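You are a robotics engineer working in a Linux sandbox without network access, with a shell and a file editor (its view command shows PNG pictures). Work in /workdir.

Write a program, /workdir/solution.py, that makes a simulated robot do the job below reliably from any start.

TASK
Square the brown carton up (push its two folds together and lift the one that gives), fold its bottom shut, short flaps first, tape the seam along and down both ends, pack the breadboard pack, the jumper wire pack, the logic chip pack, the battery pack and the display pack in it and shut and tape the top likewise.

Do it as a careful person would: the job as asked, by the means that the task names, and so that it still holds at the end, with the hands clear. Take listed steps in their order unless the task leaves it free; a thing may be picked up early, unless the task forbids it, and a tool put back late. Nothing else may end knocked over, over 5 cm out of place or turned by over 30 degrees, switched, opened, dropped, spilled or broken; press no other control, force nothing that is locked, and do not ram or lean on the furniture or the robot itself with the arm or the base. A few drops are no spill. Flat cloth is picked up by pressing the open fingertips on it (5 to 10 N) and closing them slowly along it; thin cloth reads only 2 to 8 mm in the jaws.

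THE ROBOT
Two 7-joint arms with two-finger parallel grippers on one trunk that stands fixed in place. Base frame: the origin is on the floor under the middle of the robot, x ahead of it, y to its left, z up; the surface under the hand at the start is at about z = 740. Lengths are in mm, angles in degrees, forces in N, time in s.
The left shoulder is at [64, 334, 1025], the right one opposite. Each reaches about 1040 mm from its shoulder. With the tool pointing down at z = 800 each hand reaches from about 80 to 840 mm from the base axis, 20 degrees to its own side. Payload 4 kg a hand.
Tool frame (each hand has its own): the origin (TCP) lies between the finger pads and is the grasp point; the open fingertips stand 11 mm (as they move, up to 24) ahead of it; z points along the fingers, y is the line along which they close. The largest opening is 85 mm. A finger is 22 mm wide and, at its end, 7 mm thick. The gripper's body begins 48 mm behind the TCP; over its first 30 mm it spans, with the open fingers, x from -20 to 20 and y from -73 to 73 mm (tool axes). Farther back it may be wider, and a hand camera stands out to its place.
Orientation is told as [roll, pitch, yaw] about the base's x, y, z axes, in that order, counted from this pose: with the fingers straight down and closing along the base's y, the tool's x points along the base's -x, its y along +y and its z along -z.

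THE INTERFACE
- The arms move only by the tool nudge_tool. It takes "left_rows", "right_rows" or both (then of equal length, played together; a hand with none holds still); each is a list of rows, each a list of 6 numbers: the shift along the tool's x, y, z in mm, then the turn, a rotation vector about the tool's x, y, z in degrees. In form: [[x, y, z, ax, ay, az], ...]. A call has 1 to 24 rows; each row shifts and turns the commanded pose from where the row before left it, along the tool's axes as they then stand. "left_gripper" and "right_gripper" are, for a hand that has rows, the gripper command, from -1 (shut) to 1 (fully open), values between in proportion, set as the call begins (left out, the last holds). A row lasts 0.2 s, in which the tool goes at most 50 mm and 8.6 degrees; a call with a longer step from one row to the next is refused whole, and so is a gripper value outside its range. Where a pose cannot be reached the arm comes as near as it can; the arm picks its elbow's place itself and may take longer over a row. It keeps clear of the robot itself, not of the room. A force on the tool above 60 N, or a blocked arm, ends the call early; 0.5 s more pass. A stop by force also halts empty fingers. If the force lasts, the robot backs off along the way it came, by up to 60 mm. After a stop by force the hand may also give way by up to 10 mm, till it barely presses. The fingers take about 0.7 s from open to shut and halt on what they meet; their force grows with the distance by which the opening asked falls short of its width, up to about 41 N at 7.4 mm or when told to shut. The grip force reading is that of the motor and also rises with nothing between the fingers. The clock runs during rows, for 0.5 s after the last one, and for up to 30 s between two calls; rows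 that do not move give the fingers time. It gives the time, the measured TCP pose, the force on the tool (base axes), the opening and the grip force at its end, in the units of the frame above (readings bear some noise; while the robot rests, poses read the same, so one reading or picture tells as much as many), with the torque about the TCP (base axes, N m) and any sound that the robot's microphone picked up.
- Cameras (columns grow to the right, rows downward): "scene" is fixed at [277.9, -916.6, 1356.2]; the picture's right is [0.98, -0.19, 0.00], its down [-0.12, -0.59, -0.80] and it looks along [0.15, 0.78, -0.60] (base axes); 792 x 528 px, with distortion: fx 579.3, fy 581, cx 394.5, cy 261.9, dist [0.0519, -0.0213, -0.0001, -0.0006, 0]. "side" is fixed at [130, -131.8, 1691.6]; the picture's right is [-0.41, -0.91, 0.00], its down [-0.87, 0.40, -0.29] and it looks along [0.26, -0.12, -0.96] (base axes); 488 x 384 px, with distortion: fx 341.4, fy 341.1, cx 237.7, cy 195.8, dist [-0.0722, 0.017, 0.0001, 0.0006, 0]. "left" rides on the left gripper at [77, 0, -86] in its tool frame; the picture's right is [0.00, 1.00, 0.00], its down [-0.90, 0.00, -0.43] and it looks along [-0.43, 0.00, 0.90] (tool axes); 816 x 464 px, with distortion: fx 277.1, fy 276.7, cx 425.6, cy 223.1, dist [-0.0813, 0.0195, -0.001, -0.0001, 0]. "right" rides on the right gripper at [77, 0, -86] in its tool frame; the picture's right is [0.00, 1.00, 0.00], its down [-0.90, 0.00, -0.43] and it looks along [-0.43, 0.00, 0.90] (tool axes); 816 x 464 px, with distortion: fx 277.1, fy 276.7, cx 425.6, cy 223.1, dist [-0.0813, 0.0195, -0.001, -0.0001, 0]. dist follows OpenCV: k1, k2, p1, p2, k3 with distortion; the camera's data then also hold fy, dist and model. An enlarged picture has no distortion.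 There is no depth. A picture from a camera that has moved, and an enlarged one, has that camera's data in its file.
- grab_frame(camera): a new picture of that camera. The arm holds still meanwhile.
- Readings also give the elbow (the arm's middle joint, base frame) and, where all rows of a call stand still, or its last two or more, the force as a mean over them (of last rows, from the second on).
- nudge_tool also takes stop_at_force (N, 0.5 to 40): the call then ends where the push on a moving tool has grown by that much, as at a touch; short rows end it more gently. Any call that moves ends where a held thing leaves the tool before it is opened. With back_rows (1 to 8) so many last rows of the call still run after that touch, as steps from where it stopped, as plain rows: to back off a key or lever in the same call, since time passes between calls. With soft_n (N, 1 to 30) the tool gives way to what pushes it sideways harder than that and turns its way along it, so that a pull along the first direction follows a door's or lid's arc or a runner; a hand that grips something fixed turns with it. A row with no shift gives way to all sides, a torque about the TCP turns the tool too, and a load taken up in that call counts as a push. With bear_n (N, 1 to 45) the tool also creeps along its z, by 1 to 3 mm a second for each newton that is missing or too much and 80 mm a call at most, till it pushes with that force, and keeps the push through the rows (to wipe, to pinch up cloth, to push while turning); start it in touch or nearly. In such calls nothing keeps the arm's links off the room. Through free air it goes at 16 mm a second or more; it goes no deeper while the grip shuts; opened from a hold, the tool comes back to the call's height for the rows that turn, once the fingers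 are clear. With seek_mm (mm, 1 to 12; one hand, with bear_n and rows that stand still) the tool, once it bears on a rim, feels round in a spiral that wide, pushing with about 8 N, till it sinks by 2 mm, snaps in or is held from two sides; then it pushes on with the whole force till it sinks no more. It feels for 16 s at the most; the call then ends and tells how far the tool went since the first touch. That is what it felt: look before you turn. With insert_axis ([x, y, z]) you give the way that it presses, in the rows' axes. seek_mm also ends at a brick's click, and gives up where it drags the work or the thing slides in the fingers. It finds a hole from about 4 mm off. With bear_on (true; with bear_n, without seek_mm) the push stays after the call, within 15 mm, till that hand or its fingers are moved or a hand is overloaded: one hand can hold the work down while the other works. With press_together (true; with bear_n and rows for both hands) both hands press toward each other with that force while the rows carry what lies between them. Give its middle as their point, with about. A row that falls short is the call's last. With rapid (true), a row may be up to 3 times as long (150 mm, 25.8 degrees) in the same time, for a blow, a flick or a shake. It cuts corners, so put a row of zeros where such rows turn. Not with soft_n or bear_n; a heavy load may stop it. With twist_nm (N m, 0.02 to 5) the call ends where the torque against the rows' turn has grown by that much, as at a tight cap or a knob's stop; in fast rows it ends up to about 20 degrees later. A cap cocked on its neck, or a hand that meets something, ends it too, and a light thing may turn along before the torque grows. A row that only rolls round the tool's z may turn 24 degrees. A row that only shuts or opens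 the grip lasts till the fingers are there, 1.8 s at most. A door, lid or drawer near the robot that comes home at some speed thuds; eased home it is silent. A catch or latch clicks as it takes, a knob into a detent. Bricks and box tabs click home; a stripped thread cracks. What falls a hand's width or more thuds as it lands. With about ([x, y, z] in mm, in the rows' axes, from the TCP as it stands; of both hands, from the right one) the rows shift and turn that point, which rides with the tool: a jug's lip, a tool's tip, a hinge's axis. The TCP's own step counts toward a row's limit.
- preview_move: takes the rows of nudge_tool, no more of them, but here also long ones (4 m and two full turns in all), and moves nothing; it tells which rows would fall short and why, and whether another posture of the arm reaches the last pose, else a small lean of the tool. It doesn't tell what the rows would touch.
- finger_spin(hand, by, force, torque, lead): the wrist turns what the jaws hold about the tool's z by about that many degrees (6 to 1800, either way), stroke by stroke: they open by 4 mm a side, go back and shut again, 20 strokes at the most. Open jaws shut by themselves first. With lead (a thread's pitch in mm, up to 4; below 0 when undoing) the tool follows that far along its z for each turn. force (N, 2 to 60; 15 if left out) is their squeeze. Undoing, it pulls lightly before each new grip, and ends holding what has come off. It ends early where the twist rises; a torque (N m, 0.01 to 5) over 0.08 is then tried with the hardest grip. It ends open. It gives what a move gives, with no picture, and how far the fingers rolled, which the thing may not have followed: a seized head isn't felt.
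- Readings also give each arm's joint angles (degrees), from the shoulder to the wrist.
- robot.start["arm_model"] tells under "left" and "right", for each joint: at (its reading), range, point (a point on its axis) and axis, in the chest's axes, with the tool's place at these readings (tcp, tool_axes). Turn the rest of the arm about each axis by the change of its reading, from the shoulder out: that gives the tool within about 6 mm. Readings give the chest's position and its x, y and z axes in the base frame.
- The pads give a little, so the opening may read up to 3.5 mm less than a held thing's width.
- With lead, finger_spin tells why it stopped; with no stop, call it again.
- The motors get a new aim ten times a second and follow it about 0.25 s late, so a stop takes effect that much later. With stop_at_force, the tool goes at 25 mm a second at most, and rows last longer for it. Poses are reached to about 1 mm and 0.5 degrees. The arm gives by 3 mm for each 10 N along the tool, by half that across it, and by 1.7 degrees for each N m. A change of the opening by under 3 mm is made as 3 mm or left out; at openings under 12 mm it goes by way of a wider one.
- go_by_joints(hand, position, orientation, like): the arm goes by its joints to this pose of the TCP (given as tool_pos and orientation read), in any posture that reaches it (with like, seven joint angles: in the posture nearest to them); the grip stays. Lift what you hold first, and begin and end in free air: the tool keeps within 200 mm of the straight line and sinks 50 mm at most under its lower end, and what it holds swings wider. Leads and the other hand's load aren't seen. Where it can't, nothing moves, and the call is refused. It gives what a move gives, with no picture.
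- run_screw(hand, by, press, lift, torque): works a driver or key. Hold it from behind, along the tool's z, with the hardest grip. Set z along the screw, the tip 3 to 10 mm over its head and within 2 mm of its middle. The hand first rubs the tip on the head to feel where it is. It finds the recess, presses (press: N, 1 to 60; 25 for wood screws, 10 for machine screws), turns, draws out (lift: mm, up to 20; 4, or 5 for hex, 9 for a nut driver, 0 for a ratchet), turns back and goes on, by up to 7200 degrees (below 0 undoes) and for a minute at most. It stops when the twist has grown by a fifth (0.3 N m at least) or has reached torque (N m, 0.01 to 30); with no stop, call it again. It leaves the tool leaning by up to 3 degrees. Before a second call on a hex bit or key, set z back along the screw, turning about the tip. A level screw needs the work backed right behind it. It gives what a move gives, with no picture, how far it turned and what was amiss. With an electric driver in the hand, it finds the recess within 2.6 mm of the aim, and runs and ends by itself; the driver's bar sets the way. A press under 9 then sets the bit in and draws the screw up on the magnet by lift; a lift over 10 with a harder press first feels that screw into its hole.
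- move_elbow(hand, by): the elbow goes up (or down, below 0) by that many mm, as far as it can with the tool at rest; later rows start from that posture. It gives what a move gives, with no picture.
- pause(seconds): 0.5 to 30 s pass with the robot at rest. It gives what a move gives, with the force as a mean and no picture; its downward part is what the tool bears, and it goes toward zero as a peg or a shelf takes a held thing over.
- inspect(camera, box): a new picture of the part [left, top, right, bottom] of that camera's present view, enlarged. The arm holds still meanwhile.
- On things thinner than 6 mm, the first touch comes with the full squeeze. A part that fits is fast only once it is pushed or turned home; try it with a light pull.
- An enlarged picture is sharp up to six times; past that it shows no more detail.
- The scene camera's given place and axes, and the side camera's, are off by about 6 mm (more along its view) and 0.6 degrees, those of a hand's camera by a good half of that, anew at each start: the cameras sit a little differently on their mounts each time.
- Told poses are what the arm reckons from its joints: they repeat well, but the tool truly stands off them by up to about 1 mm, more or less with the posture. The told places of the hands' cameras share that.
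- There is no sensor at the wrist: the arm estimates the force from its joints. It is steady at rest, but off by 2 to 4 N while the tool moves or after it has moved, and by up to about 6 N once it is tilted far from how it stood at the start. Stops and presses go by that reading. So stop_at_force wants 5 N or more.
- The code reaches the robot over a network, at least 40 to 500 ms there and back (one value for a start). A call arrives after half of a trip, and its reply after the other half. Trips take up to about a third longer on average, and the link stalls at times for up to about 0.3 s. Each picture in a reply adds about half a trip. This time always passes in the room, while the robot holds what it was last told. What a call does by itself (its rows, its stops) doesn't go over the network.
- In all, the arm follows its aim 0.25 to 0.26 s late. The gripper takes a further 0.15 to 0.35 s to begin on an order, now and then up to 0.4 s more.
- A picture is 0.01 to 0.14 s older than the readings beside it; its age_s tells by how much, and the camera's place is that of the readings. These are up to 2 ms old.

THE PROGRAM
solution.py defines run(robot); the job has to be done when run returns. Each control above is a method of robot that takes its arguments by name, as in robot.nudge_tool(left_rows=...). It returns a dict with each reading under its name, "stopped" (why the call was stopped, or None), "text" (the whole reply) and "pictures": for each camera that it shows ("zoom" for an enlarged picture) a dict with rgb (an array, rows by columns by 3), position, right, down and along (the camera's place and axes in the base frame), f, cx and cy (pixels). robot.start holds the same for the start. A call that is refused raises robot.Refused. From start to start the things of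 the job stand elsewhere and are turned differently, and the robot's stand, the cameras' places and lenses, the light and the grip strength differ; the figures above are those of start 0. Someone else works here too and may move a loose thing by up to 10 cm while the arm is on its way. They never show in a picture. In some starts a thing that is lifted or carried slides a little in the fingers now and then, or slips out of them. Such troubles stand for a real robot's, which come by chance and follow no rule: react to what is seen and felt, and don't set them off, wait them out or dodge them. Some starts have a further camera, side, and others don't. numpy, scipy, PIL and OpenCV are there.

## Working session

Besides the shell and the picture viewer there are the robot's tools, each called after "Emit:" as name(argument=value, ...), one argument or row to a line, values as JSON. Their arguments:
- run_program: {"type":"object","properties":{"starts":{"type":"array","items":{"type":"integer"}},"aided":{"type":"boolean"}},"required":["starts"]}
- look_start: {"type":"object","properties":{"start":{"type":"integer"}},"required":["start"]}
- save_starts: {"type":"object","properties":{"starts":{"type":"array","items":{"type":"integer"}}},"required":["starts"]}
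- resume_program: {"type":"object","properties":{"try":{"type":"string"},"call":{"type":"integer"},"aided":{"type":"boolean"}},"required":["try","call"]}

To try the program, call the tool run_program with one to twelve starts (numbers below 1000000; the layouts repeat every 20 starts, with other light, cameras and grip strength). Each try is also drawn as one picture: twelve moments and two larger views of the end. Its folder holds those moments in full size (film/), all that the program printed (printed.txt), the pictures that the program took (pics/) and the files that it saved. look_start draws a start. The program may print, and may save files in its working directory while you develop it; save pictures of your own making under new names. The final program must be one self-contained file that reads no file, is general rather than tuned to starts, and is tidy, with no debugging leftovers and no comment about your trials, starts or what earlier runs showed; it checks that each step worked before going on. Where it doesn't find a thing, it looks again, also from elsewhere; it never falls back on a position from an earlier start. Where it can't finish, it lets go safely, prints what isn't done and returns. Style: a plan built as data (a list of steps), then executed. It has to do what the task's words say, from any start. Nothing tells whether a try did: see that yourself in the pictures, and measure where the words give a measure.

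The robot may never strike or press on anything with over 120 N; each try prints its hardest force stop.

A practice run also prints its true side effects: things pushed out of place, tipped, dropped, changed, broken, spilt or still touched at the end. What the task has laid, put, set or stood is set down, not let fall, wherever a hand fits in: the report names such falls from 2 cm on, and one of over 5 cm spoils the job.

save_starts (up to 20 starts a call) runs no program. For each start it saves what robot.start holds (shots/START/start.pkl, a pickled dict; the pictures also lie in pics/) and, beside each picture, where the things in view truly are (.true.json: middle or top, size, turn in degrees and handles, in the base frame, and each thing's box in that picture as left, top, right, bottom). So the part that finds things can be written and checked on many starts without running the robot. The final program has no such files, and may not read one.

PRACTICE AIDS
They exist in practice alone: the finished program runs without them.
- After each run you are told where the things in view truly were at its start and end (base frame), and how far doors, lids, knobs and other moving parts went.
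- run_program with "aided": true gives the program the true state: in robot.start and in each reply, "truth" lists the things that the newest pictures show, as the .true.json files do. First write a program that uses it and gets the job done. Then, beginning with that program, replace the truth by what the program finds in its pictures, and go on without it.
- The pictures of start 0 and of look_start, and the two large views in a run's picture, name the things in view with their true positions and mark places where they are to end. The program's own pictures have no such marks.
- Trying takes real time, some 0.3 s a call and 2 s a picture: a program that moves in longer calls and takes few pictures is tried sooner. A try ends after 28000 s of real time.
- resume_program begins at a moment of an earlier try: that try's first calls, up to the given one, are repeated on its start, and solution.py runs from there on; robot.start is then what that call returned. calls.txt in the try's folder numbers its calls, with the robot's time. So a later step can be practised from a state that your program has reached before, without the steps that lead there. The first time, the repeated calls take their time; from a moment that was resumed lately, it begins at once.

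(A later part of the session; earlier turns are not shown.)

Emit:
run_program(
  starts=[110,111,112,113,114,115,116,117,118,119,124,127],
  aided=false,
)

```text
start 110: the program ran to its end; ended at 826 s after 432 calls; force stops 0; side effects: none; picture: runs/062_start110/film.png
truly, at the start (base frame, mm): brown carton middle [383.0, -174.0, 742.0], turned -80.0 degrees; breadboard pack middle [386.0, 39.0, 753.0], turned -9.0 degrees; brown carton inside top [344.0, -181.0, 818.0], turned -80.0 degrees; jumper wire pack middle [468.0, 16.0, 758.0], turned -9.0 degrees; logic chip pack middle [402.0, 153.0, 756.0], turned -9.0 degrees; battery pack middle [481.0, 118.0, 757.0], turned -9.0 degrees; display pack middle [496.0, 208.0, 755.0], turned -9.0 degrees; black goods tray middle [438.0, 112.0, 746.0], turned -9.0 degrees; orange resistor module middle [528.0, 298.0, 767.0], turned -90.0 degrees; link module middle [579.0, 298.0, 767.0], turned -90.0 degrees; transistor module middle [630.0, 298.0, 767.0], turned -90.0 degrees; brown resistor module middle [528.0, 343.0, 767.0], turned -90.0 degrees; link module middle [579.0, 343.0, 767.0], turned -90.0 degrees; brown carton back top flap middle [491.0, -307.0, 751.0], turned to 0.0 degrees (shut 90.0, open 0.0); brown carton back wall middle [408.0, -322.0, 751.0], turned to 178.0 degrees (shut 90.0, open 0.0); orange resistor module middle [630.0, 343.0, 767.0], turned -90.0 degrees
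truly, at the end (base frame, mm): brown carton middle [330.0, -173.0, 787.0], turned 40.0 degrees; breadboard pack middle [411.0, -209.0, 756.0], turned -50.0 degrees; brown carton inside top [380.0, -232.0, 748.0], turned 40.0 degrees; jumper wire pack middle [343.0, -263.0, 761.0], turned -50.0 degrees; logic chip pack middle [343.0, -263.0, 787.0], turned 130.0 degrees; battery pack middle [409.0, -208.0, 778.0], turned -50.0 degrees; display pack middle [409.0, -207.0, 802.0], turned -51.0 degrees; brown carton right top flap middle [434.0, -187.0, 829.0], turned to 90.0 degrees (shut 90.0, open 0.0); brown carton right wall middle [463.0, -161.0, 787.0], turned to 88.2 degrees (shut 90.0, open 0.0); red tape gun middle [415.0, -549.0, 769.0], turned -21.0 degrees; carton leaflet middle [683.0, -153.0, 873.0], turned -85.0 degrees; brown carton front top flap middle [355.0, -202.0, 833.0], turned to 90.3 degrees (shut 90.0, open 0.0); brown carton back top flap middle [408.0, -258.0, 833.0], turned to 90.2 degrees (shut 90.0, open 0.0); brown carton back wall middle [433.0, -287.0, 787.0], turned to 91.8 degrees (shut 90.0, open 0.0); brown carton front bottom flap middle [355.0, -202.0, 742.0], turned to 90.0 degrees (shut 90.0, open 0.0); black goods tray middle [438.0, 112.0, 746.0], turned -9.0 degrees
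truly, parts that move: brown carton back top flap turns from 90 (shut) to 0 (open) degrees: 0 at the start, -1.6 to 90.3 on the way, 90.2 at the end; brown carton back wall turns from 90 (shut) to 0 (open) degrees: 178 at the start, 45.2 to 178 on the way, 91.8 at the end; brown carton left top flap turns from 90 (shut) to 0 (open) degrees: 0 at the start, 0 to 100.5 on the way, 90 at the end; brown carton left wall turns from 90 (shut) to 0 (open) degrees: 2 at the start, 2 to 134.8 on the way, 88.2 at the end; brown carton front top flap turns from 90 (shut) to 0 (open) degrees: 0 at the start, -1.2 to 90.3 on the way, 90.3 at the end; brown carton left bottom flap turns from 90 (shut) to 0 (open) degrees: 0 at the start, 0 to 123 on the way, 89.7 at the end; brown carton front bottom flap turns from 90 (shut) to 0 (open) degrees: 0 at the start, 0 to 90.3 on the way, 90 at the end; brown carton back bottom flap turns from 90 (shut) to 0 (open) degrees: 0 at the start, -0.2 to 90.3 on the way, 90 at the end
The carton is packed, and taped at the bottom and at the top.

start 111: the program ran to its end; ended at 788 s after 423 calls; force stops 0; side effects: none; picture: runs/062_start111/film.png
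truly, at the start (base frame, mm): brown carton middle [542.0, -270.0, 742.0], turned -79.0 degrees; breadboard pack middle [598.0, -44.0, 753.0], turned 81.0 degrees; brown carton inside top [503.0, -278.0, 818.0], turned -79.0 degrees; jumper wire pack middle [621.0, 38.0, 758.0], turned 81.0 degrees; logic chip pack middle [484.0, -28.0, 756.0], turned 81.0 degrees; battery pack middle [519.0, 51.0, 757.0], turned 81.0 degrees; display pack middle [429.0, 65.0, 755.0], turned 81.0 degrees; black goods tray middle [525.0, 8.0, 746.0], turned 81.0 degrees; brown carton back bottom flap middle [487.0, -433.0, 751.0], turned to 0.0 degrees (shut 90.0, open 0.0); brown carton back wall middle [570.0, -418.0, 751.0], turned to 178.0 degrees (shut 90.0, open 0.0); brown carton front bottom flap middle [459.0, -286.0, 742.0], turned to 0.0 degrees (shut 90.0, open 0.0); brown carton left bottom flap middle [457.0, -256.0, 748.0], turned to 0.0 degrees (shut 90.0, open 0.0); brown carton back top flap middle [652.0, -402.0, 751.0], turned to 0.0 degrees (shut 90.0, open 0.0); brown carton left wall middle [536.0, -241.0, 748.0], turned to 2.0 degrees (shut 90.0, open 0.0); orange resistor module middle [628.0, 248.0, 767.0], turned -90.0 degrees; red tape gun middle [533.0, -612.0, 769.0], turned -9.0 degrees
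truly, at the end (base frame, mm): brown carton middle [431.0, -163.0, 787.0], turned 28.0 degrees; breadboard pack middle [505.0, -214.0, 756.0], turned -62.0 degrees; brown carton inside top [467.0, -231.0, 748.0], turned 28.0 degrees; jumper wire pack middle [421.0, -255.0, 761.0], turned -62.0 degrees; logic chip pack middle [419.0, -256.0, 787.0], turned 118.0 degrees; battery pack middle [502.0, -213.0, 778.0], turned -62.0 degrees; display pack middle [500.0, -213.0, 802.0], turned -62.0 degrees; brown carton right top flap middle [530.0, -199.0, 829.0], turned to 90.0 degrees (shut 90.0, open 0.0); brown carton right wall middle [563.0, -180.0, 787.0], turned to 88.7 degrees (shut 90.0, open 0.0); red tape gun middle [533.0, -612.0, 769.0], turned -10.0 degrees; brown carton front top flap middle [449.0, -197.0, 833.0], turned to 90.3 degrees (shut 90.0, open 0.0); brown carton back top flap middle [488.0, -264.0, 833.0], turned to 90.2 degrees (shut 90.0, open 0.0); black goods tray middle [525.0, 8.0, 746.0], turned 81.0 degrees; carton leaflet middle [851.0, -166.0, 873.0], turned -97.0 degrees; brown carton back wall middle [506.0, -297.0, 787.0], turned to 91.3 degrees (shut 90.0, open 0.0); brown carton front bottom flap middle [449.0, -197.0, 742.0], turned to 90.0 degrees (shut 90.0, open 0.0)
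truly, parts that move: brown carton back bottom flap turns from 90 (shut) to 0 (open) degrees: 0 at the start, 0 to 90.3 on the way, 90 at the end; brown carton back wall turns from 90 (shut) to 0 (open) degrees: 178 at the start, 45.1 to 178 on the way, 91.3 at the end; brown carton front bottom flap turns from 90 (shut) to 0 (open) degrees: 0 at the start, 0 to 90.3 on the way, 90 at the end; brown carton left bottom flap turns from 90 (shut) to 0 (open) degrees: 0 at the start, 0 to 122.3 on the way, 89.7 at the end; brown carton back top flap turns from 90 (shut) to 0 (open) degrees: 0 at the start, -1.1 to 90.3 on the way, 90.2 at the end; brown carton left wall turns from 90 (shut) to 0 (open) degrees: 2 at the start, 2 to 134.9 on the way, 88.7 at the end; brown carton left top flap turns from 90 (shut) to 0 (open) degrees: 0 at the start, 0 to 100.4 on the way, 90 at the end; brown carton front top flap turns from 90 (shut) to 0 (open) degrees: 0 at the start, -1.6 to 90.3 on the way, 90.3 at the end
The carton is packed, and taped at the bottom and at the top.

start 112: the program ran to its end; ended at 764 s after 422 calls; force stops 0; side effects: none; picture: runs/062_start112/film.png
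truly, at the start (base frame, mm): brown carton middle [438.0, -272.0, 742.0], turned -106.0 degrees; breadboard pack middle [383.0, 68.0, 753.0], turned -83.0 degrees; brown carton inside top [400.0, -261.0, 818.0], turned -106.0 degrees; jumper wire pack middle [384.0, -18.0, 758.0], turned -83.0 degrees; logic chip pack middle [497.0, 84.0, 756.0], turned -83.0 degrees; battery pack middle [486.0, -2.0, 757.0], turned -83.0 degrees; display pack middle [576.0, 9.0, 755.0], turned -83.0 degrees; brown carton back top flap middle [476.0, -440.0, 751.0], turned to 0.0 degrees (shut 90.0, open 0.0); brown carton back wall middle [395.0, -416.0, 751.0], turned to 178.0 degrees (shut 90.0, open 0.0); brown carton right top flap middle [463.0, -467.0, 744.0], turned to -0.0 degrees (shut 90.0, open 0.0); brown carton front top flap middle [518.0, -296.0, 742.0], turned to 0.0 degrees (shut 90.0, open 0.0); brown carton left top flap middle [523.0, -266.0, 748.0], turned to 0.0 degrees (shut 90.0, open 0.0); brown carton right wall middle [387.0, -445.0, 744.0], turned to 2.0 degrees (shut 90.0, open 0.0); brown carton left wall middle [446.0, -243.0, 748.0], turned to 2.0 degrees (shut 90.0, open 0.0); black goods tray middle [467.0, 38.0, 746.0], turned -83.0 degrees; brown carton back bottom flap middle [315.0, -392.0, 751.0], turned to 0.0 degrees (shut 90.0, open 0.0)
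truly, at the end (base frame, mm): brown carton middle [375.0, -170.0, 787.0], turned 35.0 degrees; breadboard pack middle [449.0, -214.0, 756.0], turned 125.0 degrees; brown carton inside top [418.0, -233.0, 748.0], turned 35.0 degrees; jumper wire pack middle [378.0, -262.0, 761.0], turned -55.0 degrees; logic chip pack middle [378.0, -261.0, 787.0], turned -55.0 degrees; battery pack middle [449.0, -212.0, 778.0], turned 125.0 degrees; display pack middle [451.0, -212.0, 802.0], turned 125.0 degrees; brown carton right top flap middle [476.0, -194.0, 829.0], turned to 90.0 degrees (shut 90.0, open 0.0); brown carton right wall middle [507.0, -172.0, 787.0], turned to 89.0 degrees (shut 90.0, open 0.0); red tape gun middle [523.0, -609.0, 769.0], turned -7.0 degrees; brown carton front top flap middle [396.0, -202.0, 833.0], turned to 90.3 degrees (shut 90.0, open 0.0); brown carton back top flap middle [442.0, -264.0, 833.0], turned to 90.2 degrees (shut 90.0, open 0.0); black goods tray middle [467.0, 38.0, 746.0], turned -83.0 degrees; brown carton back wall middle [464.0, -295.0, 787.0], turned to 91.0 degrees (shut 90.0, open 0.0); brown carton front bottom flap middle [396.0, -202.0, 742.0], turned to 90.0 degrees (shut 90.0, open 0.0); carton leaflet middle [804.0, -199.0, 873.0], turned -84.0 degrees
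truly, parts that move: brown carton back top flap turns from 90 (shut) to 0 (open) degrees: 0 at the start, -1.3 to 90.3 on the way, 90.2 at the end; brown carton back wall turns from 90 (shut) to 0 (open) degrees: 178 at the start, 45.1 to 178 on the way, 91 at the end; brown carton right top flap turns from 90 (shut) to 0 (open) degrees: -0 at the start, -0 to 99 on the way, 90 at the end; brown carton front top flap turns from 90 (shut) to 0 (open) degrees: 0 at the start, -1.7 to 90.3 on the way, 90.3 at the end; brown carton left top flap turns from 90 (shut) to 0 (open) degrees: 0 at the start, 0 to 100.3 on the way, 90 at the end; brown carton right wall turns from 90 (shut) to 0 (open) degrees: 2 at the start, 2 to 91.3 on the way, 89 at the end; brown carton left wall turns from 90 (shut) to 0 (open) degrees: 2 at the start, 2 to 134.9 on the way, 89 at the end; brown carton back bottom flap turns from 90 (shut) to 0 (open) degrees: 0 at the start, -0.2 to 90.3 on the way, 90 at the end
The carton is packed, and taped at the bottom and at the top.

start 113: the program ran to its end; ended at 798 s after 420 calls; force stops 0; side effects: none; picture: runs/062_start113/film.png
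truly, at the start (base frame, mm): brown carton middle [475.0, -192.0, 742.0], turned -86.0 degrees; breadboard pack middle [526.0, 27.0, 753.0], turned 85.0 degrees; brown carton inside top [435.0, -195.0, 818.0], turned -86.0 degrees; jumper wire pack middle [544.0, 110.0, 758.0], turned 85.0 degrees; logic chip pack middle [412.0, 35.0, 756.0], turned 85.0 degrees; battery pack middle [441.0, 117.0, 757.0], turned 85.0 degrees; display pack middle [350.0, 125.0, 755.0], turned 85.0 degrees; brown carton back wall middle [486.0, -342.0, 751.0], turned to 178.0 degrees (shut 90.0, open 0.0); brown carton right wall middle [488.0, -372.0, 744.0], turned to 2.0 degrees (shut 90.0, open 0.0); red tape gun middle [481.0, -528.0, 769.0], turned 19.0 degrees; brown carton back top flap middle [570.0, -335.0, 751.0], turned to 0.0 degrees (shut 90.0, open 0.0); brown carton right top flap middle [568.0, -366.0, 744.0], turned to -0.0 degrees (shut 90.0, open 0.0); brown carton back bottom flap middle [403.0, -348.0, 751.0], turned to 0.0 degrees (shut 90.0, open 0.0); brown carton right bottom flap middle [409.0, -378.0, 744.0], turned to -0.0 degrees (shut 90.0, open 0.0); black goods tray middle [450.0, 74.0, 746.0], turned 85.0 degrees; brown carton front top flap middle [558.0, -186.0, 742.0], turned to 0.0 degrees (shut 90.0, open 0.0)
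truly, at the end (base frame, mm): brown carton middle [374.0, -170.0, 787.0], turned 35.0 degrees; breadboard pack middle [448.0, -211.0, 756.0], turned -55.0 degrees; brown carton inside top [418.0, -233.0, 748.0], turned 35.0 degrees; jumper wire pack middle [374.0, -261.0, 761.0], turned 125.0 degrees; logic chip pack middle [376.0, -260.0, 787.0], turned 125.0 degrees; battery pack middle [446.0, -212.0, 778.0], turned -55.0 degrees; display pack middle [449.0, -211.0, 802.0], turned -56.0 degrees; brown carton right top flap middle [477.0, -193.0, 829.0], turned to 90.0 degrees (shut 90.0, open 0.0); brown carton right wall middle [507.0, -171.0, 787.0], turned to 88.5 degrees (shut 90.0, open 0.0); red tape gun middle [481.0, -528.0, 769.0], turned 19.0 degrees; brown carton front top flap middle [396.0, -201.0, 833.0], turned to 90.3 degrees (shut 90.0, open 0.0); brown carton back top flap middle [443.0, -262.0, 833.0], turned to 90.2 degrees (shut 90.0, open 0.0); carton leaflet middle [778.0, -130.0, 873.0], turned -89.0 degrees; brown carton back wall middle [465.0, -293.0, 787.0], turned to 91.5 degrees (shut 90.0, open 0.0); brown carton front bottom flap middle [396.0, -201.0, 742.0], turned to 90.0 degrees (shut 90.0, open 0.0); black goods tray middle [450.0, 74.0, 746.0], turned 85.0 degrees
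truly, parts that move: brown carton back wall turns from 90 (shut) to 0 (open) degrees: 178 at the start, 45.1 to 178 on the way, 91.5 at the end; brown carton right wall turns from 90 (shut) to 0 (open) degrees: 2 at the start, 2 to 91.4 on the way, 88.5 at the end; brown carton back top flap turns from 90 (shut) to 0 (open) degrees: 0 at the start, -1.2 to 90.3 on the way, 90.2 at the end; brown carton right top flap turns from 90 (shut) to 0 (open) degrees: -0 at the start, -0 to 100.7 on the way, 90 at the end; brown carton back bottom flap turns from 90 (shut) to 0 (open) degrees: 0 at the start, 0 to 90.3 on the way, 90 at the end; brown carton right bottom flap turns from 90 (shut) to 0 (open) degrees: -0 at the start, -0 to 123.5 on the way, 89.7 at the end; brown carton front top flap turns from 90 (shut) to 0 (open) degrees: 0 at the start, -1.7 to 90.3 on the way, 90.3 at the end; brown carton left bottom flap turns from 90 (shut) to 0 (open) degrees: 0 at the start, 0 to 122.9 on the way, 89.7 at the end
The carton is packed, and taped at the bottom and at the top.

start 114: the program ran to its end; ended at 760 s after 444 calls; force stops 0; side effects: none; picture: runs/062_start114/film.png
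truly, at the start (base frame, mm): brown carton middle [446.0, -175.0, 742.0], turned -115.0 degrees; breadboard pack middle [307.0, 185.0, 753.0], turned -84.0 degrees; brown carton inside top [410.0, -159.0, 818.0], turned -115.0 degrees; jumper wire pack middle [306.0, 99.0, 758.0], turned -84.0 degrees; logic chip pack middle [422.0, 198.0, 756.0], turned -84.0 degrees; battery pack middle [408.0, 113.0, 757.0], turned -84.0 degrees; display pack middle [499.0, 122.0, 755.0], turned -84.0 degrees; orange resistor module middle [528.0, 298.0, 767.0], turned -90.0 degrees; link module middle [579.0, 298.0, 767.0], turned -90.0 degrees; transistor module middle [630.0, 298.0, 767.0], turned -90.0 degrees; black goods tray middle [391.0, 153.0, 746.0], turned -84.0 degrees; brown resistor module middle [528.0, 343.0, 767.0], turned -90.0 degrees; link module middle [579.0, 343.0, 767.0], turned -90.0 degrees; orange resistor module middle [630.0, 343.0, 767.0], turned -90.0 degrees; brown carton left wall middle [459.0, -148.0, 748.0], turned to 2.0 degrees (shut 90.0, open 0.0); transistor module middle [528.0, 388.0, 767.0], turned -90.0 degrees
truly, at the end (base frame, mm): brown carton middle [332.0, -174.0, 787.0], turned 40.0 degrees; breadboard pack middle [409.0, -208.0, 756.0], turned 130.0 degrees; brown carton inside top [381.0, -232.0, 748.0], turned 40.0 degrees; jumper wire pack middle [342.0, -263.0, 761.0], turned -50.0 degrees; logic chip pack middle [342.0, -264.0, 787.0], turned -50.0 degrees; battery pack middle [409.0, -206.0, 778.0], turned 130.0 degrees; display pack middle [408.0, -209.0, 802.0], turned 131.0 degrees; red tape gun middle [358.0, -635.0, 767.0], turned 42.0 degrees; brown carton right top flap middle [436.0, -187.0, 829.0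], turned to 90.0 degrees (shut 90.0, open 0.0); brown carton right wall middle [464.0, -162.0, 787.0], turned to 88.7 degrees (shut 90.0, open 0.0); brown carton front top flap middle [356.0, -203.0, 833.0], turned to 90.3 degrees (shut 90.0, open 0.0); brown carton back top flap middle [409.0, -260.0, 833.0], turned to 90.2 degrees (shut 90.0, open 0.0); carton leaflet middle [737.0, -156.0, 873.0], turned -84.0 degrees; brown carton back wall middle [434.0, -289.0, 787.0], turned to 91.3 degrees (shut 90.0, open 0.0); black goods tray middle [391.0, 153.0, 746.0], turned -84.0 degrees; brown carton front bottom flap middle [356.0, -203.0, 742.0], turned to 90.0 degrees (shut 90.0, open 0.0)
truly, parts that move: brown carton left wall turns from 90 (shut) to 0 (open) degrees: 2 at the start, 2 to 134.9 on the way, 88.7 at the end; brown carton left bottom flap turns from 90 (shut) to 0 (open) degrees: 0 at the start, 0 to 122.3 on the way, 89.7 at the end; brown carton front bottom flap turns from 90 (shut) to 0 (open) degrees: 0 at the start, 0 to 90.3 on the way, 90 at the end; brown carton left top flap turns from 90 (shut) to 0 (open) degrees: 0 at the start, 0 to 100.8 on the way, 90 at the end; brown carton front top flap turns from 90 (shut) to 0 (open) degrees: 0 at the start, -1.3 to 90.3 on the way, 90.3 at the end; brown carton back wall turns from 90 (shut) to 0 (open) degrees: 178 at the start, 45.1 to 178 on the way, 91.3 at the end; brown carton back bottom flap turns from 90 (shut) to 0 (open) degrees: 0 at the start, 0 to 90.3 on the way, 90 at the end; brown carton back top flap turns from 90 (shut) to 0 (open) degrees: 0 at the start, -1.4 to 90.3 on the way, 90.2 at the end
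Could not put the tape gun down: the right hand lost what it held.
Could not put the tape gun down: the tape gun was not found.
Could not put the tape gun down: the tape gun was not found.
Could not put the tape gun down: the tape gun was not found.
Could not put the tape gun down: the tape gun was not found.
Not done: put the tape gun down.

start 115: the program ran to its end; ended at 804 s after 419 calls; force stops 0; side effects: none; picture: runs/062_start115/film.png
truly, at the start (base frame, mm): brown carton middle [471.0, -154.0, 742.0], turned -110.0 degrees; breadboard pack middle [387.0, 160.0, 753.0], turned -95.0 degrees; brown carton inside top [433.0, -141.0, 818.0], turned -110.0 degrees; jumper wire pack middle [370.0, 76.0, 758.0], turned -95.0 degrees; logic chip pack middle [502.0, 152.0, 756.0], turned -95.0 degrees; battery pack middle [473.0, 70.0, 757.0], turned -95.0 degrees; display pack middle [564.0, 63.0, 755.0], turned -95.0 degrees; black goods tray middle [463.0, 113.0, 746.0], turned -95.0 degrees; orange resistor module middle [578.0, 348.0, 767.0], turned -90.0 degrees; link module middle [629.0, 348.0, 767.0], turned -90.0 degrees; brown carton left wall middle [481.0, -126.0, 748.0], turned to 2.0 degrees (shut 90.0, open 0.0); brown carton back wall middle [420.0, -295.0, 751.0], turned to 178.0 degrees (shut 90.0, open 0.0); brown carton left bottom flap middle [406.0, -99.0, 748.0], turned to 0.0 degrees (shut 90.0, open 0.0); brown carton front bottom flap middle [392.0, -126.0, 742.0], turned to 0.0 degrees (shut 90.0, open 0.0); brown carton back bottom flap middle [341.0, -267.0, 751.0], turned to 0.0 degrees (shut 90.0, open 0.0); brown resistor module middle [578.0, 393.0, 767.0], turned -90.0 degrees
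truly, at the end (base frame, mm): brown carton middle [373.0, -170.0, 787.0], turned 35.0 degrees; breadboard pack middle [447.0, -213.0, 756.0], turned 125.0 degrees; brown carton inside top [417.0, -233.0, 748.0], turned 35.0 degrees; jumper wire pack middle [375.0, -263.0, 761.0], turned -55.0 degrees; logic chip pack middle [375.0, -263.0, 787.0], turned -55.0 degrees; battery pack middle [446.0, -215.0, 778.0], turned 125.0 degrees; display pack middle [447.0, -214.0, 802.0], turned 125.0 degrees; brown carton right top flap middle [475.0, -194.0, 829.0], turned to 90.0 degrees (shut 90.0, open 0.0); brown carton right wall middle [506.0, -172.0, 787.0], turned to 88.8 degrees (shut 90.0, open 0.0); red tape gun middle [495.0, -510.0, 769.0], turned -18.0 degrees; brown carton front top flap middle [395.0, -202.0, 833.0], turned to 90.3 degrees (shut 90.0, open 0.0); brown carton back top flap middle [441.0, -264.0, 833.0], turned to 90.2 degrees (shut 90.0, open 0.0); brown carton back wall middle [463.0, -295.0, 787.0], turned to 91.2 degrees (shut 90.0, open 0.0); brown carton front bottom flap middle [395.0, -202.0, 742.0], turned to 90.0 degrees (shut 90.0, open 0.0); brown carton back bottom flap middle [441.0, -264.0, 742.0], turned to 90.0 degrees (shut 90.0, open 0.0); brown carton left top flap middle [361.0, -271.0, 829.0], turned to 90.0 degrees (shut 90.0, open 0.0)
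truly, parts that move: brown carton left wall turns from 90 (shut) to 0 (open) degrees: 2 at the start, 2 to 134.9 on the way, 88.8 at the end; brown carton back wall turns from 90 (shut) to 0 (open) degrees: 178 at the start, 45.1 to 178 on the way, 91.2 at the end; brown carton left bottom flap turns from 90 (shut) to 0 (open) degrees: 0 at the start, 0 to 123.8 on the way, 89.7 at the end; brown carton front bottom flap turns from 90 (shut) to 0 (open) degrees: 0 at the start, 0 to 90.3 on the way, 90 at the end; brown carton back bottom flap turns from 90 (shut) to 0 (open) degrees: 0 at the start, 0 to 90.3 on the way, 90 at the end; brown carton left top flap turns from 90 (shut) to 0 (open) degrees: 0 at the start, 0 to 100.4 on the way, 90 at the end; brown carton front top flap turns from 90 (shut) to 0 (open) degrees: 0 at the start, -1.5 to 90.3 on the way, 90.3 at the end; brown carton right bottom flap turns from 90 (shut) to 0 (open) degrees: -0 at the start, -0 to 123 on the way, 89.7 at the end
The carton is packed, and taped at the bottom and at the top.

start 116: the program ran to its end; ended at 942 s after 423 calls; force stops 0; side effects: none; picture: runs/062_start116/film.png
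truly, at the start (base frame, mm): brown carton middle [435.0, -185.0, 742.0], turned -79.0 degrees; breadboard pack middle [441.0, 38.0, 753.0], turned -1.0 degrees; brown carton inside top [397.0, -192.0, 818.0], turned -79.0 degrees; jumper wire pack middle [526.0, 26.0, 758.0], turned -1.0 degrees; logic chip pack middle [442.0, 153.0, 756.0], turned -1.0 degrees; battery pack middle [526.0, 129.0, 757.0], turned -1.0 degrees; display pack middle [528.0, 220.0, 755.0], turned -1.0 degrees; brown carton back top flap middle [546.0, -316.0, 751.0], turned to 0.0 degrees (shut 90.0, open 0.0); brown carton back wall middle [464.0, -332.0, 751.0], turned to 178.0 degrees (shut 90.0, open 0.0); brown carton front top flap middle [518.0, -169.0, 742.0], turned to 0.0 degrees (shut 90.0, open 0.0); brown carton left top flap middle [508.0, -140.0, 748.0], turned to 0.0 degrees (shut 90.0, open 0.0); black goods tray middle [483.0, 117.0, 746.0], turned -1.0 degrees; brown carton left wall middle [430.0, -155.0, 748.0], turned to 2.0 degrees (shut 90.0, open 0.0); brown carton back bottom flap middle [381.0, -348.0, 751.0], turned to 0.0 degrees (shut 90.0, open 0.0); brown carton front bottom flap middle [353.0, -200.0, 742.0], turned to 0.0 degrees (shut 90.0, open 0.0); brown carton left bottom flap middle [351.0, -170.0, 748.0], turned to 0.0 degrees (shut 90.0, open 0.0)
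truly, at the end (base frame, mm): brown carton middle [330.0, -174.0, 787.0], turned 41.0 degrees; breadboard pack middle [407.0, -209.0, 756.0], turned -49.0 degrees; brown carton inside top [380.0, -232.0, 748.0], turned 41.0 degrees; jumper wire pack middle [342.0, -268.0, 761.0], turned 131.0 degrees; logic chip pack middle [342.0, -269.0, 787.0], turned 131.0 degrees; battery pack middle [408.0, -210.0, 778.0], turned -49.0 degrees; display pack middle [408.0, -210.0, 802.0], turned -49.0 degrees; brown carton right top flap middle [433.0, -187.0, 829.0], turned to 90.0 degrees (shut 90.0, open 0.0); brown carton right wall middle [462.0, -162.0, 787.0], turned to 88.8 degrees (shut 90.0, open 0.0); red tape gun middle [434.0, -525.0, 769.0], turned -18.0 degrees; brown carton front top flap middle [355.0, -203.0, 833.0], turned to 90.3 degrees (shut 90.0, open 0.0); brown carton back top flap middle [407.0, -260.0, 833.0], turned to 90.1 degrees (shut 90.0, open 0.0); brown carton back wall middle [432.0, -289.0, 787.0], turned to 91.2 degrees (shut 90.0, open 0.0); black goods tray middle [483.0, 117.0, 746.0], turned -1.0 degrees; brown carton front bottom flap middle [355.0, -203.0, 742.0], turned to 90.0 degrees (shut 90.0, open 0.0); brown carton back bottom flap middle [407.0, -260.0, 742.0], turned to 90.0 degrees (shut 90.0, open 0.0)
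truly, parts that move: brown carton back top flap turns from 90 (shut) to 0 (open) degrees: 0 at the start, -1.1 to 90.3 on the way, 90.1 at the end; brown carton back wall turns from 90 (shut) to 0 (open) degrees: 178 at the start, 45.1 to 178 on the way, 91.2 at the end; brown carton front top flap turns from 90 (shut) to 0 (open) degrees: 0 at the start, -2 to 90.3 on the way, 90.3 at the end; brown carton left top flap turns from 90 (shut) to 0 (open) degrees: 0 at the start, 0 to 101 on the way, 90 at the end; brown carton left wall turns from 90 (shut) to 0 (open) degrees: 2 at the start, 2 to 134.9 on the way, 88.8 at the end; brown carton back bottom flap turns from 90 (shut) to 0 (open) degrees: 0 at the start, 0 to 90.3 on the way, 90 at the end; brown carton front bottom flap turns from 90 (shut) to 0 (open) degrees: 0 at the start, 0 to 90.3 on the way, 90 at the end; brown carton left bottom flap turns from 90 (shut) to 0 (open) degrees: 0 at the start, 0 to 123.1 on the way, 89.7 at the end
The carton is packed, and taped at the bottom and at the top.

start 117: the program ran to its end; ended at 796 s after 429 calls; force stops 0; side effects: none; picture: runs/062_start117/film.png
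truly, at the start (base frame, mm): brown carton middle [382.0, -163.0, 742.0], turned -77.0 degrees; breadboard pack middle [479.0, 35.0, 753.0], turned 83.0 degrees; brown carton inside top [343.0, -172.0, 818.0], turned -77.0 degrees; jumper wire pack middle [499.0, 118.0, 758.0], turned 83.0 degrees; logic chip pack middle [365.0, 47.0, 756.0], turned 83.0 degrees; battery pack middle [397.0, 127.0, 757.0], turned 83.0 degrees; display pack middle [306.0, 138.0, 755.0], turned 83.0 degrees; orange resistor module middle [528.0, 298.0, 767.0], turned -90.0 degrees; link module middle [579.0, 298.0, 767.0], turned -90.0 degrees; brown carton back top flap middle [498.0, -290.0, 751.0], turned to 0.0 degrees (shut 90.0, open 0.0); black goods tray middle [405.0, 84.0, 746.0], turned 83.0 degrees; red tape gun middle [404.0, -512.0, 769.0], turned 7.0 degrees; brown carton back wall middle [417.0, -309.0, 751.0], turned to 178.0 degrees (shut 90.0, open 0.0); transistor module middle [630.0, 298.0, 767.0], turned -90.0 degrees; brown resistor module middle [528.0, 343.0, 767.0], turned -90.0 degrees; link module middle [579.0, 343.0, 767.0], turned -90.0 degrees
truly, at the end (base frame, mm): brown carton middle [329.0, -174.0, 787.0], turned 40.0 degrees; breadboard pack middle [407.0, -208.0, 756.0], turned -49.0 degrees; brown carton inside top [379.0, -232.0, 748.0], turned 40.0 degrees; jumper wire pack middle [339.0, -265.0, 761.0], turned 130.0 degrees; logic chip pack middle [341.0, -264.0, 787.0], turned 130.0 degrees; battery pack middle [408.0, -208.0, 778.0], turned -50.0 degrees; display pack middle [407.0, -208.0, 802.0], turned -50.0 degrees; brown carton right top flap middle [435.0, -187.0, 829.0], turned to 90.0 degrees (shut 90.0, open 0.0); brown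 carton right wall middle [463.0, -161.0, 787.0], turned to 87.7 degrees (shut 90.0, open 0.0); red tape gun middle [405.0, -512.0, 769.0], turned 6.0 degrees; carton leaflet middle [710.0, -141.0, 873.0], turned -79.0 degrees; brown carton front top flap middle [354.0, -203.0, 833.0], turned to 90.3 degrees (shut 90.0, open 0.0); brown carton back top flap middle [409.0, -258.0, 833.0], turned to 90.2 degrees (shut 90.0, open 0.0); brown carton back wall middle [434.0, -287.0, 787.0], turned to 92.3 degrees (shut 90.0, open 0.0); black goods tray middle [405.0, 84.0, 746.0], turned 83.0 degrees; brown carton front bottom flap middle [354.0, -203.0, 742.0], turned to 90.0 degrees (shut 90.0, open 0.0)
truly, parts that move: brown carton back top flap turns from 90 (shut) to 0 (open) degrees: 0 at the start, -1.1 to 90.3 on the way, 90.2 at the end; brown carton back wall turns from 90 (shut) to 0 (open) degrees: 178 at the start, 45.2 to 178 on the way, 92.3 at the end; brown carton left top flap turns from 90 (shut) to 0 (open) degrees: 0 at the start, 0 to 101.3 on the way, 90 at the end; brown carton left wall turns from 90 (shut) to 0 (open) degrees: 2 at the start, 2 to 134.8 on the way, 87.7 at the end; brown carton front top flap turns from 90 (shut) to 0 (open) degrees: 0 at the start, -2.1 to 90.3 on the way, 90.3 at the end; brown carton left bottom flap turns from 90 (shut) to 0 (open) degrees: 0 at the start, 0 to 123.1 on the way, 89.7 at the end; brown carton front bottom flap turns from 90 (shut) to 0 (open) degrees: 0 at the start, 0 to 90.3 on the way, 90 at the end; brown carton back bottom flap turns from 90 (shut) to 0 (open) degrees: 0 at the start, 0 to 90.3 on the way, 90 at the end
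The carton is packed, and taped at the bottom and at the top.

start 118: the program ran to its end; ended at 753 s after 426 calls; force stops 0; side effects: none; picture: runs/062_start118/film.png
truly, at the start (base frame, mm): brown carton middle [389.0, -199.0, 742.0], turned -86.0 degrees; breadboard pack middle [348.0, 154.0, 753.0], turned -96.0 degrees; brown carton inside top [349.0, -202.0, 818.0], turned -86.0 degrees; jumper wire pack middle [329.0, 71.0, 758.0], turned -96.0 degrees; logic chip pack middle [462.0, 144.0, 756.0], turned -96.0 degrees; battery pack middle [432.0, 63.0, 757.0], turned -96.0 degrees; display pack middle [522.0, 54.0, 755.0], turned -96.0 degrees; brown carton back top flap middle [483.0, -343.0, 751.0], turned to 0.0 degrees (shut 90.0, open 0.0); orange resistor module middle [528.0, 298.0, 767.0], turned -90.0 degrees; brown carton right top flap middle [481.0, -373.0, 744.0], turned to -0.0 degrees (shut 90.0, open 0.0); black goods tray middle [423.0, 106.0, 746.0], turned -96.0 degrees; link module middle [579.0, 298.0, 767.0], turned -90.0 degrees; transistor module middle [630.0, 298.0, 767.0], turned -90.0 degrees; red tape gun middle [412.0, -552.0, 769.0], turned 21.0 degrees; brown carton back wall middle [399.0, -349.0, 751.0], turned to 178.0 degrees (shut 90.0, open 0.0); brown carton right wall middle [402.0, -379.0, 744.0], turned to 2.0 degrees (shut 90.0, open 0.0)
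truly, at the end (base frame, mm): brown carton middle [331.0, -175.0, 787.0], turned 40.0 degrees; breadboard pack middle [408.0, -211.0, 756.0], turned 130.0 degrees; brown carton inside top [380.0, -234.0, 748.0], turned 40.0 degrees; jumper wire pack middle [340.0, -265.0, 761.0], turned -50.0 degrees; logic chip pack middle [341.0, -265.0, 787.0], turned -50.0 degrees; battery pack middle [406.0, -211.0, 778.0], turned 130.0 degrees; display pack middle [408.0, -210.0, 802.0], turned 129.0 degrees; brown carton right top flap middle [435.0, -190.0, 829.0], turned to 90.0 degrees (shut 90.0, open 0.0); brown carton right wall middle [464.0, -165.0, 787.0], turned to 88.7 degrees (shut 90.0, open 0.0); red tape gun middle [414.0, -551.0, 769.0], turned 21.0 degrees; brown carton front top flap middle [356.0, -205.0, 833.0], turned to 90.3 degrees (shut 90.0, open 0.0); brown carton back top flap middle [408.0, -262.0, 833.0], turned to 90.2 degrees (shut 90.0, open 0.0); carton leaflet middle [760.0, -104.0, 873.0], turned -89.0 degrees; brown carton back wall middle [432.0, -291.0, 787.0], turned to 91.3 degrees (shut 90.0, open 0.0); brown carton front bottom flap middle [356.0, -205.0, 742.0], turned to 90.0 degrees (shut 90.0, open 0.0); black goods tray middle [423.0, 106.0, 746.0], turned -96.0 degrees
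truly, parts that move: brown carton back top flap turns from 90 (shut) to 0 (open) degrees: 0 at the start, -1.3 to 90.3 on the way, 90.2 at the end; brown carton right top flap turns from 90 (shut) to 0 (open) degrees: -0 at the start, -0 to 99.8 on the way, 90 at the end; brown carton back wall turns from 90 (shut) to 0 (open) degrees: 178 at the start, 45.2 to 178 on the way, 91.3 at the end; brown carton right wall turns from 90 (shut) to 0 (open) degrees: 2 at the start, 2 to 134.8 on the way, 88.7 at the end; brown carton left top flap turns from 90 (shut) to 0 (open) degrees: 0 at the start, 0 to 100.8 on the way, 90 at the end; brown carton left wall turns from 90 (shut) to 0 (open) degrees: 2 at the start, 2 to 134.8 on the way, 88.7 at the end; brown carton front top flap turns from 90 (shut) to 0 (open) degrees: 0 at the start, -1.7 to 90.3 on the way, 90.3 at the end; brown carton left bottom flap turns from 90 (shut) to 0 (open) degrees: 0 at the start, 0 to 123.8 on the way, 89.7 at the end
The carton is packed, and taped at the bottom and at the top.

start 119: the program ran to its end; ended at 802 s after 427 calls; force stops 0; side effects: none; picture: runs/062_start119/film.png
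truly, at the start (base frame, mm): brown carton middle [480.0, -233.0, 742.0], turned -113.0 degrees; breadboard pack middle [434.0, 190.0, 753.0], turned -179.0 degrees; brown carton inside top [444.0, -217.0, 818.0], turned -113.0 degrees; jumper wire pack middle [349.0, 198.0, 758.0], turned -179.0 degrees; logic chip pack middle [439.0, 75.0, 756.0], turned -179.0 degrees; battery pack middle [354.0, 95.0, 757.0], turned -179.0 degrees; display pack middle [357.0, 4.0, 755.0], turned -179.0 degrees; brown carton back wall middle [421.0, -371.0, 751.0], turned to 178.0 degrees (shut 90.0, open 0.0); brown carton left wall middle [492.0, -206.0, 748.0], turned to 2.0 degrees (shut 90.0, open 0.0); brown carton back top flap middle [498.0, -404.0, 751.0], turned to 0.0 degrees (shut 90.0, open 0.0); brown carton back bottom flap middle [344.0, -337.0, 751.0], turned to 0.0 degrees (shut 90.0, open 0.0); brown carton front top flap middle [557.0, -266.0, 742.0], turned to 0.0 degrees (shut 90.0, open 0.0); brown carton front bottom flap middle [403.0, -200.0, 742.0], turned to 0.0 degrees (shut 90.0, open 0.0); brown carton left top flap middle [566.0, -237.0, 748.0], turned to 0.0 degrees (shut 90.0, open 0.0); brown carton left bottom flap middle [419.0, -174.0, 748.0], turned to 0.0 degrees (shut 90.0, open 0.0); orange resistor module middle [528.0, 248.0, 767.0], turned -90.0 degrees
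truly, at the end (base frame, mm): brown carton middle [331.0, -176.0, 787.0], turned 41.0 degrees; breadboard pack middle [408.0, -210.0, 756.0], turned 131.0 degrees; brown carton inside top [381.0, -234.0, 748.0], turned 41.0 degrees; jumper wire pack middle [343.0, -271.0, 761.0], turned -48.0 degrees; logic chip pack middle [345.0, -270.0, 787.0], turned -49.0 degrees; battery pack middle [410.0, -211.0, 778.0], turned 131.0 degrees; display pack middle [411.0, -211.0, 802.0], turned -48.0 degrees; brown carton right top flap middle [434.0, -189.0, 829.0], turned to 90.0 degrees (shut 90.0, open 0.0); brown carton right wall middle [463.0, -164.0, 787.0], turned to 89.3 degrees (shut 90.0, open 0.0); red tape gun middle [410.0, -595.0, 769.0], turned -9.0 degrees; brown carton front top flap middle [356.0, -205.0, 833.0], turned to 90.3 degrees (shut 90.0, open 0.0); brown carton back top flap middle [408.0, -262.0, 833.0], turned to 90.2 degrees (shut 90.0, open 0.0); brown carton back wall middle [433.0, -291.0, 787.0], turned to 90.7 degrees (shut 90.0, open 0.0); brown carton front bottom flap middle [356.0, -205.0, 742.0], turned to 90.0 degrees (shut 90.0, open 0.0); brown carton back bottom flap middle [408.0, -262.0, 742.0], turned to 90.0 degrees (shut 90.0, open 0.0); carton leaflet middle [747.0, -213.0, 873.0], turned -92.0 degrees
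truly, parts that move: brown carton back wall turns from 90 (shut) to 0 (open) degrees: 178 at the start, 45.1 to 178 on the way, 90.7 at the end; brown carton left wall turns from 90 (shut) to 0 (open) degrees: 2 at the start, 2 to 134.9 on the way, 89.3 at the end; brown carton back top flap turns from 90 (shut) to 0 (open) degrees: 0 at the start, -1.2 to 90.3 on the way, 90.2 at the end; brown carton back bottom flap turns from 90 (shut) to 0 (open) degrees: 0 at the start, 0 to 90.3 on the way, 90 at the end; brown carton front top flap turns from 90 (shut) to 0 (open) degrees: 0 at the start, -1.9 to 90.3 on the way, 90.3 at the end; brown carton front bottom flap turns from 90 (shut) to 0 (open) degrees: 0 at the start, 0 to 90.3 on the way, 90 at the end; brown carton left top flap turns from 90 (shut) to 0 (open) degrees: 0 at the start, 0 to 100 on the way, 90 at the end; brown carton left bottom flap turns from 90 (shut) to 0 (open) degrees: 0 at the start, 0 to 123.4 on the way, 89.7 at the end
The carton is packed, and taped at the bottom and at the top.

start 124: the program ran to its end; ended at 822 s after 439 calls; force stops 0; side effects: none; picture: runs/062_start124/film.png
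truly, at the start (base frame, mm): brown carton middle [404.0, -274.0, 742.0], turned -85.0 degrees; breadboard pack middle [521.0, 94.0, 753.0], turned -173.0 degrees; brown carton inside top [365.0, -278.0, 818.0], turned -85.0 degrees; jumper wire pack middle [436.0, 92.0, 758.0], turned -173.0 degrees; logic chip pack middle [538.0, -20.0, 756.0], turned -173.0 degrees; battery pack middle [452.0, -9.0, 757.0], turned -173.0 degrees; display pack middle [464.0, -100.0, 755.0], turned -173.0 degrees; black goods tray middle [492.0, 9.0, 746.0], turned -173.0 degrees; brown carton back top flap middle [502.0, -415.0, 751.0], turned to 0.0 degrees (shut 90.0, open 0.0); brown carton back wall middle [418.0, -423.0, 751.0], turned to 178.0 degrees (shut 90.0, open 0.0); orange resistor module middle [528.0, 198.0, 767.0], turned -90.0 degrees; brown carton front top flap middle [488.0, -266.0, 742.0], turned to 0.0 degrees (shut 90.0, open 0.0); brown carton left top flap middle [481.0, -236.0, 748.0], turned to 0.0 degrees (shut 90.0, open 0.0); brown carton back bottom flap middle [335.0, -431.0, 751.0], turned to 0.0 degrees (shut 90.0, open 0.0); brown carton left wall middle [401.0, -244.0, 748.0], turned to 2.0 degrees (shut 90.0, open 0.0); link module middle [579.0, 198.0, 767.0], turned -90.0 degrees
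truly, at the end (base frame, mm): brown carton middle [337.0, -209.0, 787.0], turned 33.0 degrees; breadboard pack middle [412.0, -253.0, 756.0], turned 123.0 degrees; brown carton inside top [379.0, -273.0, 748.0], turned 33.0 degrees; jumper wire pack middle [337.0, -302.0, 761.0], turned -57.0 degrees; logic chip pack middle [338.0, -302.0, 787.0], turned 123.0 degrees; battery pack middle [411.0, -253.0, 778.0], turned 123.0 degrees; display pack middle [412.0, -253.0, 802.0], turned -57.0 degrees; brown carton right top flap middle [439.0, -235.0, 829.0], turned to 90.0 degrees (shut 90.0, open 0.0); brown carton right wall middle [470.0, -214.0, 787.0], turned to 88.5 degrees (shut 90.0, open 0.0); red tape gun middle [397.0, -633.0, 769.0], turned 3.0 degrees; brown carton front top flap middle [358.0, -241.0, 833.0], turned to 90.3 degrees (shut 90.0, open 0.0); brown carton back top flap middle [404.0, -303.0, 833.0], turned to 90.2 degrees (shut 90.0, open 0.0); black goods tray middle [492.0, 9.0, 746.0], turned -172.0 degrees; carton leaflet middle [752.0, -168.0, 873.0], turned -96.0 degrees; brown carton back wall middle [425.0, -335.0, 787.0], turned to 91.5 degrees (shut 90.0, open 0.0); brown carton front bottom flap middle [358.0, -241.0, 742.0], turned to 90.0 degrees (shut 90.0, open 0.0)
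truly, parts that move: brown carton back top flap turns from 90 (shut) to 0 (open) degrees: 0 at the start, -1.3 to 90.3 on the way, 90.2 at the end; brown carton back wall turns from 90 (shut) to 0 (open) degrees: 178 at the start, 45.2 to 178 on the way, 91.5 at the end; brown carton front top flap turns from 90 (shut) to 0 (open) degrees: 0 at the start, -2.2 to 90.3 on the way, 90.3 at the end; brown carton left top flap turns from 90 (shut) to 0 (open) degrees: 0 at the start, 0 to 100 on the way, 90 at the end; brown carton back bottom flap turns from 90 (shut) to 0 (open) degrees: 0 at the start, -0.2 to 90.3 on the way, 90 at the end; brown carton left wall turns from 90 (shut) to 0 (open) degrees: 2 at the start, 2 to 134.8 on the way, 88.5 at the end; brown carton left bottom flap turns from 90 (shut) to 0 (open) degrees: 0 at the start, 0 to 122.6 on the way, 89.7 at the end; brown carton front bottom flap turns from 90 (shut) to 0 (open) degrees: 0 at the start, 0 to 90.3 on the way, 90 at the end
The carton is packed, and taped at the bottom and at the top.

start 127: the program ran to its end; ended at 340 s after 209 calls; force stops 0; side effects: none; picture: runs/062_start127/film.png
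truly, at the start (base frame, mm): brown carton middle [386.0, -276.0, 742.0], turned -84.0 degrees; breadboard pack middle [463.0, 83.0, 753.0], turned 170.0 degrees; brown carton inside top [347.0, -280.0, 818.0], turned -84.0 degrees; jumper wire pack middle [381.0, 107.0, 758.0], turned 170.0 degrees; logic chip pack middle [446.0, -31.0, 756.0], turned 170.0 degrees; battery pack middle [366.0, 5.0, 757.0], turned 170.0 degrees; display pack middle [351.0, -85.0, 755.0], turned 170.0 degrees; black goods tray middle [410.0, 11.0, 746.0], turned 170.0 degrees; brown carton back wall middle [401.0, -425.0, 751.0], turned to 178.0 degrees (shut 90.0, open 0.0); brown carton right wall middle [404.0, -455.0, 744.0], turned to 2.0 degrees (shut 90.0, open 0.0); brown carton back top flap middle [484.0, -417.0, 751.0], turned to 0.0 degrees (shut 90.0, open 0.0); red tape gun middle [435.0, -593.0, 769.0], turned 2.0 degrees; brown carton back bottom flap middle [318.0, -434.0, 751.0], turned to 0.0 degrees (shut 90.0, open 0.0); brown carton right bottom flap middle [324.0, -463.0, 744.0], turned to -0.0 degrees (shut 90.0, open 0.0); brown carton left wall middle [383.0, -246.0, 748.0], turned to 2.0 degrees (shut 90.0, open 0.0); brown carton left top flap middle [463.0, -238.0, 748.0], turned to 0.0 degrees (shut 90.0, open 0.0)
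truly, at the end (base frame, mm): brown carton middle [342.0, -211.0, 861.0], turned -147.0 degrees; breadboard pack middle [463.0, 83.0, 753.0], turned 170.0 degrees; brown carton inside top [384.0, -275.0, 901.0], turned -147.0 degrees; jumper wire pack middle [381.0, 107.0, 758.0], turned 170.0 degrees; logic chip pack middle [446.0, -31.0, 756.0], turned 170.0 degrees; battery pack middle [366.0, 5.0, 757.0], turned 170.0 degrees; display pack middle [351.0, -85.0, 755.0], turned 170.0 degrees; brown carton front bottom flap middle [358.0, -236.0, 931.0], turned to 50.9 degrees (shut 90.0, open 0.0); brown carton back bottom flap middle [406.0, -316.0, 931.0], turned to 51.7 degrees (shut 90.0, open 0.0); brown carton left bottom flap middle [439.0, -238.0, 904.0], turned to 88.2 degrees (shut 90.0, open 0.0); brown carton right bottom flap middle [325.0, -314.0, 904.0], turned to 88.2 degrees (shut 90.0, open 0.0); brown carton left wall middle [472.0, -218.0, 861.0], turned to 88.4 degrees (shut 90.0, open 0.0); brown carton right wall middle [293.0, -334.0, 861.0], turned to 88.4 degrees (shut 90.0, open 0.0); brown carton back wall middle [423.0, -341.0, 861.0], turned to 91.6 degrees (shut 90.0, open 0.0); red tape gun middle [276.0, -631.0, 781.0], turned -7.0 degrees; brown carton front top flap middle [342.0, -211.0, 778.0], turned to 1.3 degrees (shut 90.0, open 0.0)
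truly, parts that move: brown carton back wall turns from 90 (shut) to 0 (open) degrees: 178 at the start, 45.2 to 178 on the way, 91.6 at the end; brown carton right wall turns from 90 (shut) to 0 (open) degrees: 2 at the start, 2 to 134.8 on the way, 88.4 at the end; brown carton back top flap turns from 90 (shut) to 0 (open) degrees: 0 at the start, -1.2 to 2.7 on the way, 0.7 at the end; brown carton back bottom flap turns from 90 (shut) to 0 (open) degrees: 0 at the start, 0 to 90.3 on the way, 51.7 at the end; brown carton right bottom flap turns from 90 (shut) to 0 (open) degrees: -0 at the start, -0 to 123.5 on the way, 88.2 at the end; brown carton left wall turns from 90 (shut) to 0 (open) degrees: 2 at the start, 2 to 134.8 on the way, 88.4 at the end; brown carton left top flap turns from 90 (shut) to 0 (open) degrees: 0 at the start, 0 to 0 on the way, -0 at the end; brown carton front top flap turns from 90 (shut) to 0 (open) degrees: 0 at the start, -1.9 to 2.4 on the way, 1.3 at the end
Could not tape the bottom: the tape gun has turned in the fingers.
Could not tape the bottom: the tape gun was not found.
Could not tape the bottom: the tape gun was not found.
Could not tape the bottom: the tape gun was not found.
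Could not tape the bottom: the tape gun was not found.
Not done: tape the bottom; put the tape gun down; turn the carton on its end; turn the carton on its bottom; pack the breadboard pack; pack the jumper wire pack; pack the logic chip pack; pack the battery pack; pack the display pack; fold the short top flaps; fold the long top flaps; tape the top; put the tape gun down.
```

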